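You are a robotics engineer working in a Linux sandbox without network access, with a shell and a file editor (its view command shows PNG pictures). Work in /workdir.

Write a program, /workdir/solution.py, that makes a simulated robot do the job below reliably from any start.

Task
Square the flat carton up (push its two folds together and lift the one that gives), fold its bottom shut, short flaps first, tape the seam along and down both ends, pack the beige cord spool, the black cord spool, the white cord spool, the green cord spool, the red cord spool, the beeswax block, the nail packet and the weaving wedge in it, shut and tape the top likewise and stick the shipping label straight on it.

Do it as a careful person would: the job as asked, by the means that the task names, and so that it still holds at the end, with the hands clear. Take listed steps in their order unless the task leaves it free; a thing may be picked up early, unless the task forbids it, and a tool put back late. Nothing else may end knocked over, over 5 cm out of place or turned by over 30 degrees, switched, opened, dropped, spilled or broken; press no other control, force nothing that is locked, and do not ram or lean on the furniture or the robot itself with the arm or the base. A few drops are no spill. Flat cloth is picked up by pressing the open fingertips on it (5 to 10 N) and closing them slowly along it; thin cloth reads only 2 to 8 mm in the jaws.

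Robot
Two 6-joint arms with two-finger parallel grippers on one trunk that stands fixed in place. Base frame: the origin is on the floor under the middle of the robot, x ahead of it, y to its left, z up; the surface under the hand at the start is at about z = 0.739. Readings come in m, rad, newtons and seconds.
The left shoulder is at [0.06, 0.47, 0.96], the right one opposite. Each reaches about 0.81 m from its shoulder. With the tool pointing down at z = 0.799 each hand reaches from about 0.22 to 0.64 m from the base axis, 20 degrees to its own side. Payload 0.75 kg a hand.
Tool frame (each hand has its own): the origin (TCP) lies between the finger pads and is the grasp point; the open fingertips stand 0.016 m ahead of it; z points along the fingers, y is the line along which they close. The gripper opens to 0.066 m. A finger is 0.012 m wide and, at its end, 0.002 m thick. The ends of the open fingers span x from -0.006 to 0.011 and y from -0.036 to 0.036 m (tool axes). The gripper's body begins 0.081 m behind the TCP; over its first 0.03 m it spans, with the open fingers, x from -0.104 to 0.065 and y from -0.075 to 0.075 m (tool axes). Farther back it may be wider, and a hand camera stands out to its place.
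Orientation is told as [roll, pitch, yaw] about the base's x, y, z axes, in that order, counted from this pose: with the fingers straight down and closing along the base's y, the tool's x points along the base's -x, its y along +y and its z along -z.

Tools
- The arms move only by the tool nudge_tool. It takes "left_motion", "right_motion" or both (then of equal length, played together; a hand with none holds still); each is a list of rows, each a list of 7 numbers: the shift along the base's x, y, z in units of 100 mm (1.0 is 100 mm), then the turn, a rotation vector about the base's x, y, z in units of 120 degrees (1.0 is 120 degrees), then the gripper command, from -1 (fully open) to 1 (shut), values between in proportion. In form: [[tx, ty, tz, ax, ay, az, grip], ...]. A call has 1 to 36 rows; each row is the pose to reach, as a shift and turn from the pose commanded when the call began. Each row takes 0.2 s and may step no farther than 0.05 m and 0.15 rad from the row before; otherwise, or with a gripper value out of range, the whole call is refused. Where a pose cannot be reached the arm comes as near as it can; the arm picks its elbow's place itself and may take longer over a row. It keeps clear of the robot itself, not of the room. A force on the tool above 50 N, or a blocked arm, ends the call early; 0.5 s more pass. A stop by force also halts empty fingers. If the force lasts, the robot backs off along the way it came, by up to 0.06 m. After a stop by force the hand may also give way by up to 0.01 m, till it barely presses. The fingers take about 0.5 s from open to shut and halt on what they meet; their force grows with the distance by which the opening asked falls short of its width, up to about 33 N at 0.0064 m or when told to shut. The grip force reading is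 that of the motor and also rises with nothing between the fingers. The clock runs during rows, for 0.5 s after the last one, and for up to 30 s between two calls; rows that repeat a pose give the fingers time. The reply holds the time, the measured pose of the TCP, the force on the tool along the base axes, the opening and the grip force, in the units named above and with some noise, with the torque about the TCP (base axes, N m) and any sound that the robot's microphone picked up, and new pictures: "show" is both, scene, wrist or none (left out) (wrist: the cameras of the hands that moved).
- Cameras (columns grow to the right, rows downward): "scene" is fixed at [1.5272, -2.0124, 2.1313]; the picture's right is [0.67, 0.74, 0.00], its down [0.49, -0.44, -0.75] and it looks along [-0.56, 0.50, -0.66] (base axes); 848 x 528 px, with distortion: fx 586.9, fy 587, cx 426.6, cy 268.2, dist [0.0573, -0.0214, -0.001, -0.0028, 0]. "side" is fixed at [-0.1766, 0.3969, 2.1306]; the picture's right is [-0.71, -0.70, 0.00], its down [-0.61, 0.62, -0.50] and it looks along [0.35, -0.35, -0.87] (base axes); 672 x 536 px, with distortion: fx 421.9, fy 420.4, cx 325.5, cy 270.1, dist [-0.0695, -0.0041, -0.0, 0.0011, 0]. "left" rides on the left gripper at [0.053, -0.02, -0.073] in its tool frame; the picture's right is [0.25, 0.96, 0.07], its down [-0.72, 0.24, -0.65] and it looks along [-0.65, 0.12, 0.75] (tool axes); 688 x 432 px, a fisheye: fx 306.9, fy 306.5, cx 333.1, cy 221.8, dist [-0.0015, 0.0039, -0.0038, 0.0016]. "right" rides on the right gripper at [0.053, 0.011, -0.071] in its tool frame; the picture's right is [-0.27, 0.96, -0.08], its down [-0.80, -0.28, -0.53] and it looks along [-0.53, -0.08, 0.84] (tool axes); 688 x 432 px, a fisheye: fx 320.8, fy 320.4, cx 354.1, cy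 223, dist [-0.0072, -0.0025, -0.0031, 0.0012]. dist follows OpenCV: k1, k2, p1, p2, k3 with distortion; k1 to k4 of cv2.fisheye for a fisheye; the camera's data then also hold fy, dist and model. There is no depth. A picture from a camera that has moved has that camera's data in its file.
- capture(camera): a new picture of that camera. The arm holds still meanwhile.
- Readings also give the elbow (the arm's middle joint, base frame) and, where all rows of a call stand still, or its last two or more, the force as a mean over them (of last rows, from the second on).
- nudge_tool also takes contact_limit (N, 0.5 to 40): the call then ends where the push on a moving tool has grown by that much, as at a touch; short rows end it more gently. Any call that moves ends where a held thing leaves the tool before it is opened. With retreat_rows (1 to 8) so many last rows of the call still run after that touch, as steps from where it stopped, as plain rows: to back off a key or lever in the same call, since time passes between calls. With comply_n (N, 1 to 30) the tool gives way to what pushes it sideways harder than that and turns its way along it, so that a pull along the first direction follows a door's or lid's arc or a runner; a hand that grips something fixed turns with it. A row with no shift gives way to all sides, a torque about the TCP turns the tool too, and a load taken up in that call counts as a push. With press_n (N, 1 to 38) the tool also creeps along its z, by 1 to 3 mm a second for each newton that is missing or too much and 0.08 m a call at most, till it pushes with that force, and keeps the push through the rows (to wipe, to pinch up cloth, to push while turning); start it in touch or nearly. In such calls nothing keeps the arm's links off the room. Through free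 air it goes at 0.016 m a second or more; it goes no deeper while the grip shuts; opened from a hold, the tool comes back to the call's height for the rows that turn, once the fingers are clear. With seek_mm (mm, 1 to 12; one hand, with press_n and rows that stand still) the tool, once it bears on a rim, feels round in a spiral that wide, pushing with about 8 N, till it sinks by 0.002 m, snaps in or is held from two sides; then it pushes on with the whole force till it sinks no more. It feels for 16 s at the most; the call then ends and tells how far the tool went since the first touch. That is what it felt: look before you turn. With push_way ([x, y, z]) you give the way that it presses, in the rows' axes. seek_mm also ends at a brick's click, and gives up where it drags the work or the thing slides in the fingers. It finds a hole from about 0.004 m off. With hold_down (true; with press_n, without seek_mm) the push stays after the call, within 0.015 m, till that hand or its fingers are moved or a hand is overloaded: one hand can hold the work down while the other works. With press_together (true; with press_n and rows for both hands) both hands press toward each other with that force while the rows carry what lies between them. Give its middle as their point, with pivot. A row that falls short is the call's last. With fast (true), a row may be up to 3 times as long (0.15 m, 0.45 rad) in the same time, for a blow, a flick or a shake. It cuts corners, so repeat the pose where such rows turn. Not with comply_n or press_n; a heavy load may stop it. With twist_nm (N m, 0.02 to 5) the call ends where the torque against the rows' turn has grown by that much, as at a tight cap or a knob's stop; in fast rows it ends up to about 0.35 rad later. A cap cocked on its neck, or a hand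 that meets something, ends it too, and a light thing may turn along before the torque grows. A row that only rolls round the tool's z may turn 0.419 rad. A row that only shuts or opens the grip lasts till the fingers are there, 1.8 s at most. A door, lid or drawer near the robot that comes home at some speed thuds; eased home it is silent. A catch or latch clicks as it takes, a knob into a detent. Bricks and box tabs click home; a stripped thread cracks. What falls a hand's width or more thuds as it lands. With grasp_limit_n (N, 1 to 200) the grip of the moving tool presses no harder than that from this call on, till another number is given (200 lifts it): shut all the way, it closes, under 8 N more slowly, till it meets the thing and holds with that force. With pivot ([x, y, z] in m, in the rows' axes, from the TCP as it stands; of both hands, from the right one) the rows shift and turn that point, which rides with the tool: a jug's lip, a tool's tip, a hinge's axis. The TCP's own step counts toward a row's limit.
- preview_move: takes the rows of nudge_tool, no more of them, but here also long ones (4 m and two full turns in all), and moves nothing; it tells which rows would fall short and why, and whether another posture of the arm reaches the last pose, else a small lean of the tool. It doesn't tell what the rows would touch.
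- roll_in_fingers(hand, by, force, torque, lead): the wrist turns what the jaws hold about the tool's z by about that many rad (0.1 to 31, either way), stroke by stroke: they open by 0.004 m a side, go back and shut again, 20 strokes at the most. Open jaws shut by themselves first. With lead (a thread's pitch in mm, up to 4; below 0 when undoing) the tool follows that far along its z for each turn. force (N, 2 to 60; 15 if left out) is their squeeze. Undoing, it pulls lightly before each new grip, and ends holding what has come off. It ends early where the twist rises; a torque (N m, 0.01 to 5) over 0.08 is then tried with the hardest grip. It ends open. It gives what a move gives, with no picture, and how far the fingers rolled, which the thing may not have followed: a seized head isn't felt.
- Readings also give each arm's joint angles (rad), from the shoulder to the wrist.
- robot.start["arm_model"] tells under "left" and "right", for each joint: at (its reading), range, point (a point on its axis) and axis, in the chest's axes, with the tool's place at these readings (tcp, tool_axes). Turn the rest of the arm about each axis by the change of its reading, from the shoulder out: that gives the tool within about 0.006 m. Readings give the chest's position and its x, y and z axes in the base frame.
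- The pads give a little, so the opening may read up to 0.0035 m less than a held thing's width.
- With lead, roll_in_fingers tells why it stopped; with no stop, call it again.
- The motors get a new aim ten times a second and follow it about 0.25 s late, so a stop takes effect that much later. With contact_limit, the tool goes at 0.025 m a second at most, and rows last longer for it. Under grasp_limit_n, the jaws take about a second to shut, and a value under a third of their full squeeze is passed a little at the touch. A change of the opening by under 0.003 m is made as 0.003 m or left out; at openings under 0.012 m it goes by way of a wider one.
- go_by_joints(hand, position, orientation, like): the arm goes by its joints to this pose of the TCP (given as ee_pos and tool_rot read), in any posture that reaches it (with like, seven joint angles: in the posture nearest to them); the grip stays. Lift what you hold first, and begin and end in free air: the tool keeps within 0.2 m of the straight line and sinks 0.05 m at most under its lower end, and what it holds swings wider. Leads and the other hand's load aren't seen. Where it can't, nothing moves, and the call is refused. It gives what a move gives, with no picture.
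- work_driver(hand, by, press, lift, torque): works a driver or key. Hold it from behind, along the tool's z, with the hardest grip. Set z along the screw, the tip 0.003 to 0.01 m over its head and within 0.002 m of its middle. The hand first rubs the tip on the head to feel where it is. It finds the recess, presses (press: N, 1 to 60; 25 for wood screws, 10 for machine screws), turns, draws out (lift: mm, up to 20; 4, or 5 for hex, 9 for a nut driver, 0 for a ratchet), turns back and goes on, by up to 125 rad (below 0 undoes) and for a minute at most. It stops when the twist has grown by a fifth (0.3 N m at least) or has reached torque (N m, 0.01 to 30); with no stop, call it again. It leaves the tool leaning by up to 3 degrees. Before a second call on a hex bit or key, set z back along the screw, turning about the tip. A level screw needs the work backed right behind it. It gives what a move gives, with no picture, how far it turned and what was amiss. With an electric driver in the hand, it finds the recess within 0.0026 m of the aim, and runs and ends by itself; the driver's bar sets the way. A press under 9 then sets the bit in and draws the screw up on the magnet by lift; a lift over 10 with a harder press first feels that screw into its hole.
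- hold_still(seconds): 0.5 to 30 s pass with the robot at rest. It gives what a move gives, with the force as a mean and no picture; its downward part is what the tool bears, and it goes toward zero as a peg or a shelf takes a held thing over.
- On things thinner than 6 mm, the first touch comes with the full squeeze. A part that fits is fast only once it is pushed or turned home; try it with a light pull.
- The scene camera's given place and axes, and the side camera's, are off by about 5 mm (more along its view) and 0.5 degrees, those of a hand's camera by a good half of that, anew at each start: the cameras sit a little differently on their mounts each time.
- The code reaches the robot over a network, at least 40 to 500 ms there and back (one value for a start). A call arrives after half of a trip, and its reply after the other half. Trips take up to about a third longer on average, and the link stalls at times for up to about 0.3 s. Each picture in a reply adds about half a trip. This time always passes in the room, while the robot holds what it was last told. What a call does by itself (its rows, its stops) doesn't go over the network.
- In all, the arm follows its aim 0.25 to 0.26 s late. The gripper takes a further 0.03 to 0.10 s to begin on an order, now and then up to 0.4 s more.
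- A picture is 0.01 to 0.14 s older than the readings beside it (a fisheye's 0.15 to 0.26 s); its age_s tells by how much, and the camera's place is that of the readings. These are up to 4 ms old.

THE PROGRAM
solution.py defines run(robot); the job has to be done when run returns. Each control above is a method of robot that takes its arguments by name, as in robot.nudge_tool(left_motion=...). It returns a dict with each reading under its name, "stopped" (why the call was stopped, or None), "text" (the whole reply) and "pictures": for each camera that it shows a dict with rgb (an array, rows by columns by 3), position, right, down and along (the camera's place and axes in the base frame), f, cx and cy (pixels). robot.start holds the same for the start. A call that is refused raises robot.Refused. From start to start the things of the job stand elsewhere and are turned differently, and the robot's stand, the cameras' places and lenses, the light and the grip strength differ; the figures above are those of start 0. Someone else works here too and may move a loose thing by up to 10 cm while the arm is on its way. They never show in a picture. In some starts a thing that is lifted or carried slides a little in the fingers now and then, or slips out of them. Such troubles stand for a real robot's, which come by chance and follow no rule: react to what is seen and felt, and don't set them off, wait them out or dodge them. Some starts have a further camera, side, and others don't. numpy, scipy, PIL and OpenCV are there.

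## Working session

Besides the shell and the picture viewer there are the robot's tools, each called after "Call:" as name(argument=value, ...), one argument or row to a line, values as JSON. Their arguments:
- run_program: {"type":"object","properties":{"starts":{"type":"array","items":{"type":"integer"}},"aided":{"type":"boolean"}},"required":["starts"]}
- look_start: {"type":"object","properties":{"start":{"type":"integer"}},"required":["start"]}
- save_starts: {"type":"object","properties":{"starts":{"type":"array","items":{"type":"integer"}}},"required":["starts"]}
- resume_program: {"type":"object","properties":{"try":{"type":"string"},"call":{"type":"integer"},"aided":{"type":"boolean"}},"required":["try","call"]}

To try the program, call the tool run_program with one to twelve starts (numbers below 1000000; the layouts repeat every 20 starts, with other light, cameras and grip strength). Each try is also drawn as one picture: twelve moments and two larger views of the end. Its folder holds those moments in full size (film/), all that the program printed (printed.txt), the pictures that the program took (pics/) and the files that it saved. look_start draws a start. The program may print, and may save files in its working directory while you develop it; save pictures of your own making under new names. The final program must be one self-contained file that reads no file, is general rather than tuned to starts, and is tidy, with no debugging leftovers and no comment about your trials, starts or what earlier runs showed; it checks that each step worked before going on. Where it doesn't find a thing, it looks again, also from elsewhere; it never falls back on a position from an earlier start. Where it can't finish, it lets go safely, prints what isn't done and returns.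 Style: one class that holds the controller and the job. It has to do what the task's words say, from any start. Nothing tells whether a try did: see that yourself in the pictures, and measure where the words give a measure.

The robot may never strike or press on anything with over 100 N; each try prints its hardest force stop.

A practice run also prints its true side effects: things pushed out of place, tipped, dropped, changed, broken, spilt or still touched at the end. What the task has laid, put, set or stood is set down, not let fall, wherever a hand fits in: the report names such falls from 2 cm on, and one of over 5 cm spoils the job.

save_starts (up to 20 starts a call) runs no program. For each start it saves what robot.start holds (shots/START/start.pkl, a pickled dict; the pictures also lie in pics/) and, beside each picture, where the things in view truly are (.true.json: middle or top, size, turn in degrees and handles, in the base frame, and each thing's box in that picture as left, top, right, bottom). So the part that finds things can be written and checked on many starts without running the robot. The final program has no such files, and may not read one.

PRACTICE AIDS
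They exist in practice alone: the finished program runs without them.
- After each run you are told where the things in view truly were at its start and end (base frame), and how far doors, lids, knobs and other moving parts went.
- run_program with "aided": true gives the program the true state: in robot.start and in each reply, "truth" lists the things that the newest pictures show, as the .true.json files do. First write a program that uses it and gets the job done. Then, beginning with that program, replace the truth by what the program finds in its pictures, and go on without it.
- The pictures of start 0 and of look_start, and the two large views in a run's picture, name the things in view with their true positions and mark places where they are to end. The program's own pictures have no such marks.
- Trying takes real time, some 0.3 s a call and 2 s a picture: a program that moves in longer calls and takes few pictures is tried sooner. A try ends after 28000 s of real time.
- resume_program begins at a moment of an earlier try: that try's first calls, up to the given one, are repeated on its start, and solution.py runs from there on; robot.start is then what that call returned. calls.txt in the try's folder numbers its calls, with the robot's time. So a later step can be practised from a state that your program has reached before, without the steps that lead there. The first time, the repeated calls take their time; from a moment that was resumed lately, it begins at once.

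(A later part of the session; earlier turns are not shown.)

```bash
cd /workdir && wc -l dev/src/*
```

```text
  239 dev/src/00_head.py
  221 dev/src/10_arm.py
  177 dev/src/20_vision.py
  136 dev/src/30_open.py
   57 dev/src/40_flaps.py
   54 dev/src/50_turn.py
  139 dev/src/60_tape.py
   61 dev/src/70_pack.py
   44 dev/src/75_label.py
   43 dev/src/80_job.py
 1171 total
```

```bash
cd /workdir && cat dev/src/00_head.py dev/src/10_arm.py
```

```text
"""Square up a flat carton, tape its bottom, pack it, tape its top and label it."""
from collections import namedtuple
from contextlib import suppress
from functools import partial
from itertools import product

import cv2
import numpy as np
from scipy.interpolate import interp1d
from scipy.optimize import linear_sum_assignment
from scipy.spatial.transform import Rotation

X, Y, Z = np.eye(3)
DOWN = np.diag([-1.0, 1.0, -1.0])
HANDS = ("left", "right")
SIDE = {"left": 1, "right": -1}

# The arms: link lengths, the upper arm's crank, and the joints' stiffness, sag and friction lag.
JOINTS = [0, 1, 3, 4, 5, 6]
UPPER_ARM, FOREARM, HAND, CRANK = 0.306, 0.3, 0.2, 0.1958
STIFFNESS = np.array([78, 230, 280, 56, 130, 30.0])
SAG = np.array([0, 0.0155, 0.0087, 0, 0, 0])
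LAG = np.array([0.0026, 0.012, 0.008, 0.004, 0.0055, 0.003])
OPEN = 0.066
TIP, PAD = np.array([0.003, 0, 0.015]), np.array([0.003, 0, 0.008])
FINGER = np.array([[x, y, z] for xs, ys, z in (((-0.002, 0.008), (0, 0.003), 0.015), ((-0.03, 0.026), (0.008, 0.04), -0.05),
                                               ((-0.035, 0.026), (0.006, 0.05), -0.085)) for x in xs for y in ys])
BODY = np.array([*product((-0.035, 0.02), np.linspace(-0.075, 0.075, 7), (-0.081, -0.11)),
                 *((x, y, z) for x, z in ((0.04, -0.068), (0.066, -0.068), (-0.104, -0.096)) for y in (-0.035, 0, 0.03))])

# Joint angles, the same for either arm, from which the hand's camera looks at the things.
GRID, HUES = 0.002, np.array([[1, 0, -1], [0, 0.6, 0], [0.8, -1.6, 0.8]]).T
PARK = (0, -0.3, 1.9, 0, 1.3, 0)
CARTON_LOOKS = [(1.63, 0.85, 0.61, -0.66, 1.8, 1.69), (0.69, 0.86, 0.61, 0.43, 1.59, 1.48), (1.08, 0.81, 0.66, -0.33, 1.56, -1.35),
                (1.57, 0.82, 0.93, -0.97, 1.62, -1.33), (0.36, 0.25, 1.78, 0.76, 0.99, -1.6), (0.08, 0.01, 2.22, 1.13, 1.18, -0.35),
                (1.42, 0.04, 2.22, 1.7, -0.72, 1.99), (0.39, 0.11, 2.06, -1.91, -0.74, -1.19)]
TOOL_LOOKS = [(0.8, 0.6, 1.1, -0.8, 1.5, -1.4), (0.3, 0.3, 1.3, 0, 1.3, 0.3), (0.2, 0, 1.8, 0, 1.3, 0.2), (0.1, -0.2, 2, 0, 1.5, 0.1)]
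GOODS_LOOKS = [(-0.7, -0.2, 2, 0.5, 1.2, -2.3), (0.6, 0.4, 1.2, -0.7, 1.4, -2.5), (0.3, -0.1, 1.8, 0, 1.45, 0.3),
               (0.3, -0.4, 2, 0.4, 1.4, 1.7), (-0.1, 0.2, 1.3, 0.6, 1.7, 1.3), (-0.1, -0.1, 1.6, 0.5, 1.3, 2.4)]
BOX_LOOKS = [(0.8, -0.4, 1.8, 0.4, 1, 1.5), (0.2, 0, 1.6, 1.2, 1.3, 1.9)]
TOOL_AREA, GOODS_AREA = ((0.25, 0.78), (-0.6, -0.16)), ((0.24, 0.73), (0.15, 0.62))
FURNITURE = (("table", 0, 0), ("stand", 0, 0), ("leaflet", 0.79, 0.12))

# The carton: half its inner length and width, its board, and its flaps.
HALF_LONG, HALF_SHORT, BOARD, FLAP = 0.12, 0.085, 0.0037, 0.086
WALL, HINGE_STEP = 0.101, 0.0045

# Where the carton is worked on: the lying tube's right edge; then the standing carton's middle and the direction of its seam.
TUBE_PLACE = (0.39, -0.16)
FOLDING_PLACE, TAPING_PLACE, TURNING_PLACE, PACKING_PLACE = ((0.38, -0.02), 118), ((0.39, 0), 145), ((0.388, -0.015), 108), ((0.365, 0.055), 118)

# The tape gun, from the point where it is held: x toward the roller, y the way it is drawn, z along the roller.
ROLLER, ROLLER_RADIUS = np.array([0.183, 0.0375, 0]), 0.012
GUN_NOSE, GUN_LOAD = np.array([0.181, 0.048, 0.03]), (4.5, np.array([0.065, -0.01, 0]))

# Where the goods go: along and across the seam, the good that bears this one, and the hand's lean between the flaps.
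SLOTS = {"beige cord spool": (-0.08, -0.039, None, -36), "black cord spool": (-0.08, 0.039, None, -36),
         "white cord spool": (0.086, -0.039, None, 27), "green cord spool": (0.086, 0.039, None, 27),
         "red cord spool": (0.02, 0.04, None, 0), "beeswax block": (-0.035, 0.005, None, -18),
         "nail packet": (0.003, -0.04, None, -7), "weaving wedge": (0.002, -0.041, "nail packet", -7)}

# A way point: the tool's point `at` comes to `point`, and pushes there with the force `push`.
Step = namedtuple("Step", "point R at gap push", defaults=(TIP, None, 0 * Z))
View = namedtuple("View", "hand q eye axes lens colour")
Thing = namedtuple("Thing", "kind foot azimuth match")

# How things look from above: their size, the size of a patch in the middle, and the colours of both (log ratios to the table's).
Look = namedtuple("Look", "length width height colour patch patch_colour", defaults=(0, (0, 0), 0))
LOOKS = {"spool": Look(0.052, 0.052, 0.043, (0.34, 0.18, -0.12), (0.009, 0.009), (-0.7, -1.1, -1.6)),
         "block": Look(0.06, 0.036, 0.024, (0.3, 0.12, -0.65), (0.044, 0.017), (0.25, 0.24, 0.2)),
         "packet": Look(0.076, 0.045, 0.03, (0.3, 0.17, -0.05), (0.062, 0.032), (0.37, 0.37, 0.37)),
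         "wedge": Look(0.091, 0.028, 0.015, (-0.35, -0.65, -0.85)),
         "handle": Look(0.126, 0.025, 0.04, (0.15, -0.8, -0.85)),
         "label": Look(0.114, 0.076, 0.075, (0.5, 0.5, 0.5)),
         "feeder": Look(0.12, 0.12, 0.075), "roll": Look(0.112, 0.112, 0.058), "carton": Look(0.25, 0.18, 0.3),
         "table": Look(2, 2, 0), "stand": Look(0.4, 1.4, 0.1), "leaflet": Look(0.2, 0.6, 0.35)}
ROUND = ("spool", "roll")

# The cords' colours, as log ratios to the wood of their spools.
CORDS = {"beige cord spool": (-0.74, -0.71, -0.45), "black cord spool": (-1.31, -1.15, -0.74), "white cord spool": (-0.54, -0.38, 0),
         "green cord spool": (-1.14, -0.86, -0.58), "red cord spool": (-0.91, -1.15, -0.82)}


class Trouble(Exception):
    """A step of the job did not work."""


def unit(v):
    v = np.asarray(v, float)
    return v / np.linalg.norm(v, axis=-1, keepdims=True)


def norm(v):
    return np.linalg.norm(v, axis=-1)


def exp_rot(w):
    return cv2.Rodrigues(np.asarray(w, float))[0]


def log_rot(R):
    return Rotation.from_matrix(R).as_rotvec()


def rot(axis, degrees):
    return exp_rot(unit(axis) * np.radians(degrees))


def tool_axes(z, y):
    """Tool axes with the fingers along z, closing as nearly along y as they can."""
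    z = unit(z)
    y = unit(y - z * np.dot(y, z))
    return np.stack([np.cross(y, z), y, z], 1)


def heading(azimuth):
    return rot(Z, azimuth) @ X


def pointing(azimuth, pitch, roll=0):
    """Tool axes with the fingers toward azimuth and pitch degrees down; with no roll the camera is underneath."""
    return rot(Z, azimuth) @ rot(Y, 90 + pitch) @ rot(Z, roll)


def fingertip(side, gap=OPEN):
    return TIP + side * (gap / 2 + 0.001) * Y


def hand_points(step):
    """Points all over the hand at a step."""
    finger = np.linspace(FINGER[:4], FINGER[4:8], 6).reshape(-1, 3) * [1, 0.7, 1] + step.gap / 2 * Y
    return step.point + (np.r_[finger, finger * [1, -1, 1], BODY] - step.at) @ step.R.T


def clearance(points, things):
    """How far the nearest of the points stays from the things; below zero if it is inside one."""
    least = 1.0
    for thing in things:
        length, width, height = LOOKS[thing.kind][:3]
        local = np.abs((points - thing.foot) @ rot(Z, thing.azimuth))
        beside = norm(local[:, :2]) - length / 2 if thing.kind in ROUND else (local[:, :2] - [length / 2, width / 2]).max(1)
        least = min(least, np.maximum(beside, local[:, 2] - height - 0.002).min())
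    return least


def warmth(colour):
    return (colour[..., 0] - colour[..., 2]) / (colour[..., 0] + colour[..., 2] + 20)


def redness(colour):
    return (colour @ [1, -2, 1]) / (colour.sum(-1) + 30)


def whiteness(colour):
    return colour.min(-1) / 255


def sample(image, pixels):
    """The picture's values between its pixels; NaN outside of it."""
    found = cv2.remap(image, pixels.reshape(-1, pixels.shape[-2], 2).astype(np.float32), None, cv2.INTER_LINEAR,
                      borderValue=[np.nan] * 4)
    return found.reshape(pixels.shape[:-1] + image.shape[2:])


def through_lens(lens, rays):
    """The fisheye's pixels for rays in the camera's axes."""
    radius = norm(rays[..., :2]) + 1e-9
    angle = np.arctan2(radius, rays[..., 2])
    scale = angle * np.polyval([*lens["dist"][::-1], 1], np.minimum(angle, 1.4) ** 2) / radius
    return rays[..., :2] * scale[..., None] * [lens["f"], lens["fy"]] + [lens["cx"], lens["cy"]]


def template(kind, azimuth):
    """A thing's look on the grid of the views from above, and how much each cell counts."""
    look = LOOKS[kind]
    cells = GRID * np.arange(-40, 41)
    local = np.abs(np.stack(np.meshgrid(cells, cells, indexing="ij"), -1) @ rot(Z, azimuth)[:2, :2])
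    body, patch = (norm(local) - size[0] / 2 if kind in ROUND else (local - np.array(size) / 2).max(-1)
                   for size in (look[:2], look.patch))
    picture = np.where(patch[..., None] < 0, look.patch_colour, np.where(body[..., None] < 0, look.colour, -0.22))
    return cv2.GaussianBlur(np.float32(picture @ HUES), (0, 0), 0.8), np.float32(body < 0.01)


def outlines(polygons, count=32):
    """Points round each of the polygons."""
    polygons = np.asarray(polygons, float)
    corner, share = np.divmod((np.arange(count) + 0.5) * polygons.shape[1] / count, 1)
    corner = corner.astype(int)
    return polygons[:, corner - 1] * (1 - share[:, None]) + polygons[:, corner] * share[:, None]


def carton_faces(corner, upper, lower):
    """Both faces of the walls and flaps about the middle of the upper hinges, by the walls' angle and the flaps' angles."""
    across = HALF_SHORT * heading(corner)
    corners = [HALF_LONG * X - across, HALF_LONG * X + across, across - HALF_LONG * X, -across - HALF_LONG * X]
    faces = []
    for k, (a, b) in enumerate(zip(corners, corners[1:] + corners)):
        along, step = unit(b - a), HINGE_STEP * (k % 2 == 0)
        out = np.array([along[1], -along[0], 0])
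        panels = [(a - step * Z, b - step * Z, (2 * step - WALL) * Z, out)]
        for hinge, up, angle in ((-step * Z, Z, upper[k]), ((step - WALL) * Z, -Z, lower[k])):
            cos, sin = np.cos(np.radians(angle)), np.sin(np.radians(angle))
            panels.append((a + hinge + 0.0033 * along, b + hinge - 0.0033 * along, FLAP * (cos * up - sin * out), cos * out + sin * up))
        faces += [np.array([p, q, q + way, p + way]) + depth * normal for p, q, way, normal in panels for depth in (0, BOARD)]
    return outlines(faces)


def gun_faces():
    """The tape gun's red parts: the faces of its handle and the hub of its roll."""
    corners = np.array(list(product((-0.111, 0.015), (-0.0102, 0.0102), (-0.015, 0.015))))
    handle = corners[[[0, 1, 3, 2], [4, 5, 7, 6], [0, 1, 5, 4], [2, 3, 7, 6], [0, 2, 6, 4], [1, 3, 7, 5]]]
    hub = [[[0.075, -0.029, -0.024] + 0.0378 * heading(first + angle) for angle in range(0, 360, 5)] for first in (0, 3, 6, 9)]
    return np.r_[outlines(handle), outlines(hub)]


def kind_of(name):
    return name.split()[-1]


class Box(namedtuple("Box", "rim azimuth")):
    """The standing carton: the middle of its upper hinges, and the direction of its seam."""

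    @property
    def s(self):
        return heading(self.azimuth)

    @property
    def n(self):
        return heading(self.azimuth - 90)

    def point(self, along=0.0, across=0.0, up=0.0):
        return self.rim + along * self.s + across * self.n + up * Z

    def on_flap(self, side, angle, radius, lift=0.004):
        """A point over the flap of the wall that faces `side`, with the flap folded in by `angle`."""
        hinge = self.rim + (HALF_LONG * side - HINGE_STEP * Z if abs(side @ self.s) > 0.5 else HALF_SHORT * side)
        return hinge + rot(np.cross(side, Z), angle) @ (radius * Z + lift * side)


class CartonPacker:
    def __init__(self, robot):
        self.robot = robot
        self.reading = robot.start
        self.table, self.flat, self.box, self.flaps, self.seen_at = 0.739, None, None, np.zeros(4), None
        self.opening, self.failures = 2, 0
        self.tools, self.goods, self.packed = [], {}, []
        self.has_gun, self.gun, self.gun_home, self.sounds = False, np.zeros(6), None, ""
        self.set_up_arms(robot.start)

    # ------------------------------------------------------------------ kinematics

    def set_up_arms(self, start):
        model = start["arm_model"]
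        self.shoulder = {h: np.array(model[h]["point"][1]) + start["chest position"] for h in HANDS}
        self.range = {h: np.array(model[h]["range"])[JOINTS] for h in HANDS}
        self.offset = {h: np.zeros(6) for h in HANDS}
        self.mount = {h: np.zeros(6) for h in HANDS}
        self.aim = {h: self.joints(h) for h in HANDS}
        self.sent = dict(self.aim)
        self.trim = {h: np.zeros(6) for h in HANDS}
        self.lead = {h: np.zeros(6) for h in HANDS}
        self.push = {h: 0 * Z for h in HANDS}
        self.at = {h: TIP for h in HANDS}
        self.gap = {h: OPEN for h in HANDS}
        self.load = {h: (0.0, 0 * Z) for h in HANDS}

    def joints(self, hand):
        return np.array(self.reading[hand + "_joint angles"])[JOINTS] + self.offset[hand]

    def chain(self, hand, q):
        """TCP, tool axes, and a point on and the direction of each joint's axis."""
        mirror = -SIDE[hand]
        waist = exp_rot(mirror * q[0] * Z)
        forearm = waist @ exp_rot((q[1] + q[2]) * Y) @ exp_rot(mirror * q[3] * Z)
        R = forearm @ exp_rot(q[4] * Y) @ exp_rot(mirror * q[5] * Z)
        shoulder = self.shoulder[hand]
        elbow = shoulder + UPPER_ARM * waist @ [np.sin(q[1] + CRANK), 0, np.cos(q[1] + CRANK)]
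        wrist = elbow + FOREARM * forearm[:, 2]
        axes = [mirror * Z, waist[:, 1], waist[:, 1], mirror * forearm[:, 2], forearm[:, 1], mirror * R[:, 2]]
        return wrist + HAND * R[:, 2], R, np.array([shoulder, shoulder, elbow, wrist, wrist, wrist]), np.array(axes)

    def solve(self, hand, p, R, bend):
        """Joint angles for a pose with the wrist bent the given way, or None."""
        mirror = -SIDE[hand]
        d = p - HAND * R[:, 2] - self.shoulder[hand]
        span = norm(d)
        if not 0.1 < span < UPPER_ARM + FOREARM - 0.005:
            return None
        turn = np.arctan2(d[1], d[0])
        slope = np.arccos(d[2] / span)
        upper = slope - np.arccos((UPPER_ARM ** 2 + span ** 2 - FOREARM ** 2) / (2 * UPPER_ARM * span))
        fore = slope + np.arccos((FOREARM ** 2 + span ** 2 - UPPER_ARM ** 2) / (2 * FOREARM * span))
        W = (exp_rot(turn * Z) @ exp_rot(fore * Y)).T @ R
        q = np.array([mirror * turn, upper - CRANK, fore - upper + CRANK,
                      mirror * np.arctan2(bend * W[1, 2], bend * W[0, 2]), bend * np.arccos(min(W[2, 2], 1)),
                      mirror * np.arctan2(bend * W[2, 1], -bend * W[2, 0])])
        low, high = self.range[hand].T + self.offset[hand]
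        return q if np.all((low + 0.02 < q) & (q < high - 0.02)) else None

    def pose(self, hand):
        return self.chain(hand, self.joints(hand))[:2]

    def here(self, hand, shift=0 * Z, **changes):
        """The step that the hand was last sent to, shifted."""
        p, R = self.chain(hand, self.aim[hand])[:2]
        return Step(p + R @ self.at[hand] + shift, R, self.at[hand])._replace(**changes)

    def about_waist(self, hand, step, degrees):
        """A step turned outward by the arm's first joint alone, which keeps its height exactly."""
        turn = rot(Z, SIDE[hand] * degrees)
        return step._replace(point=self.shoulder[hand] + turn @ (step.point - self.shoulder[hand]), R=turn @ step.R)

    def nearest(self, hand, p, R, q):
        """The joint angles for a pose that lie nearest to q."""
        found = [x for x in (self.solve(hand, p, R, bend) for bend in (1, -1)) if x is not None]
        if not found:
            raise Trouble(f"the {hand} arm cannot reach {np.round(p, 3)}")
        return min(found, key=lambda x: np.abs(x - q).max())

    def line(self, hand, q, step):
        """Joint angles along the straight way from q to a step; past a straight wrist, by the joints."""
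        p, R = self.chain(hand, q)[:2]
        start, turn, way = p + R @ step.at, log_rot(step.R @ R.T), [q]
        for k in np.linspace(0, 1, self.rows_needed(hand, q, step, 0.1, 0.5) + 1)[1:]:
            turned = exp_rot(k * turn) @ R
            way.append(self.nearest(hand, start + k * (step.point - start) - turned @ step.at, turned, way[-1]))
        way, end = np.array(way), self.nearest(hand, step.point - step.R @ step.at, step.R, q)
        if np.abs(way[:, 4]).min() < 0.2 and np.abs(end - q)[3:].max() < 1.8:
            return np.array([q, end])
        if np.abs(np.diff(way, axis=0)).max() > 0.8:
            raise Trouble(f"the {hand} wrist cannot follow the way to {np.round(step.point, 3)}")
        return way

    def rows_needed(self, hand, q, step, speed, spin):
        p, R = self.chain(hand, q)[:2]
        return int(max(norm(step.point - p - R @ step.at) / (0.2 * speed), norm(step.point - step.R @ step.at - p) / 0.03,
                       norm(log_rot(step.R @ R.T)) / (0.2 * spin)) + 1)

    def posture(self, hand, steps, bends=(1, -1)):
        """Joint angles for the first step from which the arm follows all the others with the least travel."""
        found = []
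        for bend in bends:
            way = [self.aim[hand], self.solve(hand, steps[0].point - steps[0].R @ steps[0].at, steps[0].R, bend)]
            if way[1] is None:
                continue
            try:
                for step in steps[1:]:
                    way.extend(self.line(hand, way[-1], step))
            except Trouble:
                continue
            found.append((np.abs(np.diff(way[1:], axis=0)).sum() + 0.5 * np.abs(way[1] - way[0]).sum(), way[1]))
        if not found:
            raise Trouble(f"the {hand} arm has no posture for the way from {np.round(steps[0].point, 3)}")
        return min(found, key=lambda choice: choice[0])[1]

    # ------------------------------------------------------------------ motion

    def command(self, hand, q):
        """The pose to ask for, so that the soft joints come to q against friction, load and push."""
        p, R, points, axes = self.chain(hand, q)
        weight, centre = self.load[hand]
        torque = np.cross(axes, p + R @ self.at[hand] - points) @ self.push[hand]
        torque += np.cross(axes, p + R @ centre - points)[:, 2] * weight
        self.lead[hand] = np.clip(self.lead[hand] + 3 * (q - self.aim[hand]), -LAG, LAG)
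        self.aim[hand] = q
        self.sent[hand] = np.clip(q - self.offset[hand] + self.trim[hand] + self.lead[hand] - SAG + torque / STIFFNESS,
                                  *self.range[hand].T)
        return self.chain(hand, self.sent[hand])[:2]

    def play(self, ways, **options):
        """Play rows of (joint angles, gap, push, point of push) for one hand or both."""
        for first in range(0, max(map(len, ways.values())), 36):
            motions = {}
            for hand, way in ways.items():
                p0, R0 = self.chain(hand, self.sent[hand])[:2]
                rows = motions[hand + "_motion"] = []
                for q, self.gap[hand], self.push[hand], self.at[hand] in way[first:first + 36]:
                    p, R = self.command(hand, q)
                    rows.append([*(p - p0) * 10, *log_rot(R @ R0.T) / np.radians(120), 1 - 2 * self.gap[hand] / OPEN])
            strides = np.concatenate([np.diff(rows, axis=0, prepend=0) for rows in motions.values()])
            fast = bool(norm(strides[:, :3]).max() > 0.49 or norm(strides[:, 3:6]).max() > 0.071)
            self.reading = self.robot.nudge_tool(**motions, **options, fast=fast)
            self.sounds += self.reading["text"].partition("heard:")[2].partition("\n")[0]
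            if self.reading["stopped"] or "out of reach" in self.reading["text"]:
                for hand in ways:
                    self.aim[hand], self.trim[hand], self.push[hand] = self.joints(hand), np.zeros(6), 0 * Z
                    self.sent[hand] = self.aim[hand] - self.offset[hand]
                raise Trouble(self.reading["stopped"] or "a move fell short")

    def move(self, left=None, right=None, speed=0.05, spin=0.5, hold=0, **options):
        """Straight moves through steps; the hands reach steps of the same number together."""
        steps = {h: s if isinstance(s, list) else [s] for h, s in zip(HANDS, (left, right)) if s is not None}
        ways = {h: [(self.aim[h], self.gap[h], self.push[h], self.at[h])] for h in steps}
        for k in range(max(map(len, steps.values()))):
            goals = {h: s[min(k, len(s) - 1)] for h, s in steps.items()}
            lines = {h: self.line(h, ways[h][-1][0], s) for h, s in goals.items()}
            rows = int(max(max(self.rows_needed(h, lines[h][0], s, speed, spin), norm(s.push - ways[h][-1][2]) / 3 + 1,
                               np.abs(np.diff(lines[h], axis=0)).sum(0).max() / 0.2 + 1) for h, s in goals.items()))
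            for hand, step in goals.items():
                _, gap, push, _ = ways[hand][-1]
                along = interp1d(np.linspace(0, 1, len(lines[hand])), lines[hand], axis=0)
                ways[hand] += [(along(k), gap if step.gap is None else step.gap, push + k * (step.push - push), step.at)
                               for k in np.linspace(0, 1, rows + 1)[1:]]
        self.play({h: way[1:] + way[-1:] * hold for h, way in ways.items()}, **options)

    def hop(self, hand, q):
        """One move by the joints, after which the commanded pose is known exactly."""
        self.trim[hand], self.push[hand] = np.zeros(6), 0 * Z
        p, R = self.command(hand, q)
        self.reading = self.robot.go_by_joints(hand=hand, position=list(p), like=list(np.insert(self.sent[hand], 2, 0)),
                                               orientation=list(Rotation.from_matrix(R @ DOWN).as_euler("xyz")))

    def swing(self, hand, q):
        """Move all joints evenly to q, with the shoulder raised on the way as far as it takes to clear the things."""
        def way(lift, rows):
            return [start + k * (q - start) - lift * np.sin(np.pi * k) * np.eye(6)[1] for k in np.linspace(0, 1, rows + 1)]

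        def room(lift):
            steps = [Step(*self.chain(hand, angles)[:2], 0 * Z, self.gap[hand]) for angles in way(lift, 16)]
            return sum(min(clearance(hand_points(step), self.obstacles()), 0.025) for step in steps) - 0.01 * lift

        start, self.trim[hand] = self.aim[hand], np.zeros(6)
        lift = max((0, 0.1, 0.2, 0.35, 0.5), key=room)
        poses = [self.chain(hand, angles) for angles in way(lift, 10)]
        rows = int(10 * max(max(norm(a[0] - b[0]) / 0.035, norm(log_rot(a[1] @ b[1].T)) / 0.11)
                                   for a, b in zip(poses, poses[1:])) + 1)
        self.play({hand: [(angles, self.gap[hand], 0 * Z, self.at[hand]) for angles in way(lift, rows)[1:]]})

    def ready(self, hand, steps, bends=(1, -1)):
        """Swing through free air to the first of the steps."""
        self.at[hand] = steps[0].at
        if steps[0].gap is not None:
            self.gap[hand] = steps[0].gap
        self.swing(hand, self.posture(hand, steps, bends))

    def ready_both(self, pairs):
        for k, hand in enumerate(HANDS):
            self.ready(hand, [pair[k] for pair in pairs])

    def both(self, pairs, **options):
        self.move(left=[pair[0] for pair in pairs], right=[pair[1] for pair in pairs], **options)

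    def level(self, hand):
        """Take out, by the shoulder, the error in height that friction has left."""
        for _ in range(12):
            error = self.miss(hand)[2]
            if abs(error) < 0.0008:
                return
            self.trim[hand] = self.trim[hand] + np.copysign(max(2 * abs(error), 0.003), error) * np.eye(6)[1]
            self.grip(hand, self.gap[hand], hold=1)

    def miss(self, hand):
        """How far the hand's working point is from where it was sent."""
        p, R = self.pose(hand)
        return p + R @ self.at[hand] - self.here(hand).point

    def grip(self, hand, gap, hold=3, **options):
        self.play({hand: [(self.aim[hand], gap, self.push[hand], self.at[hand])] * hold}, **options)
        return self.reading[hand + "_finger_gap"]
```

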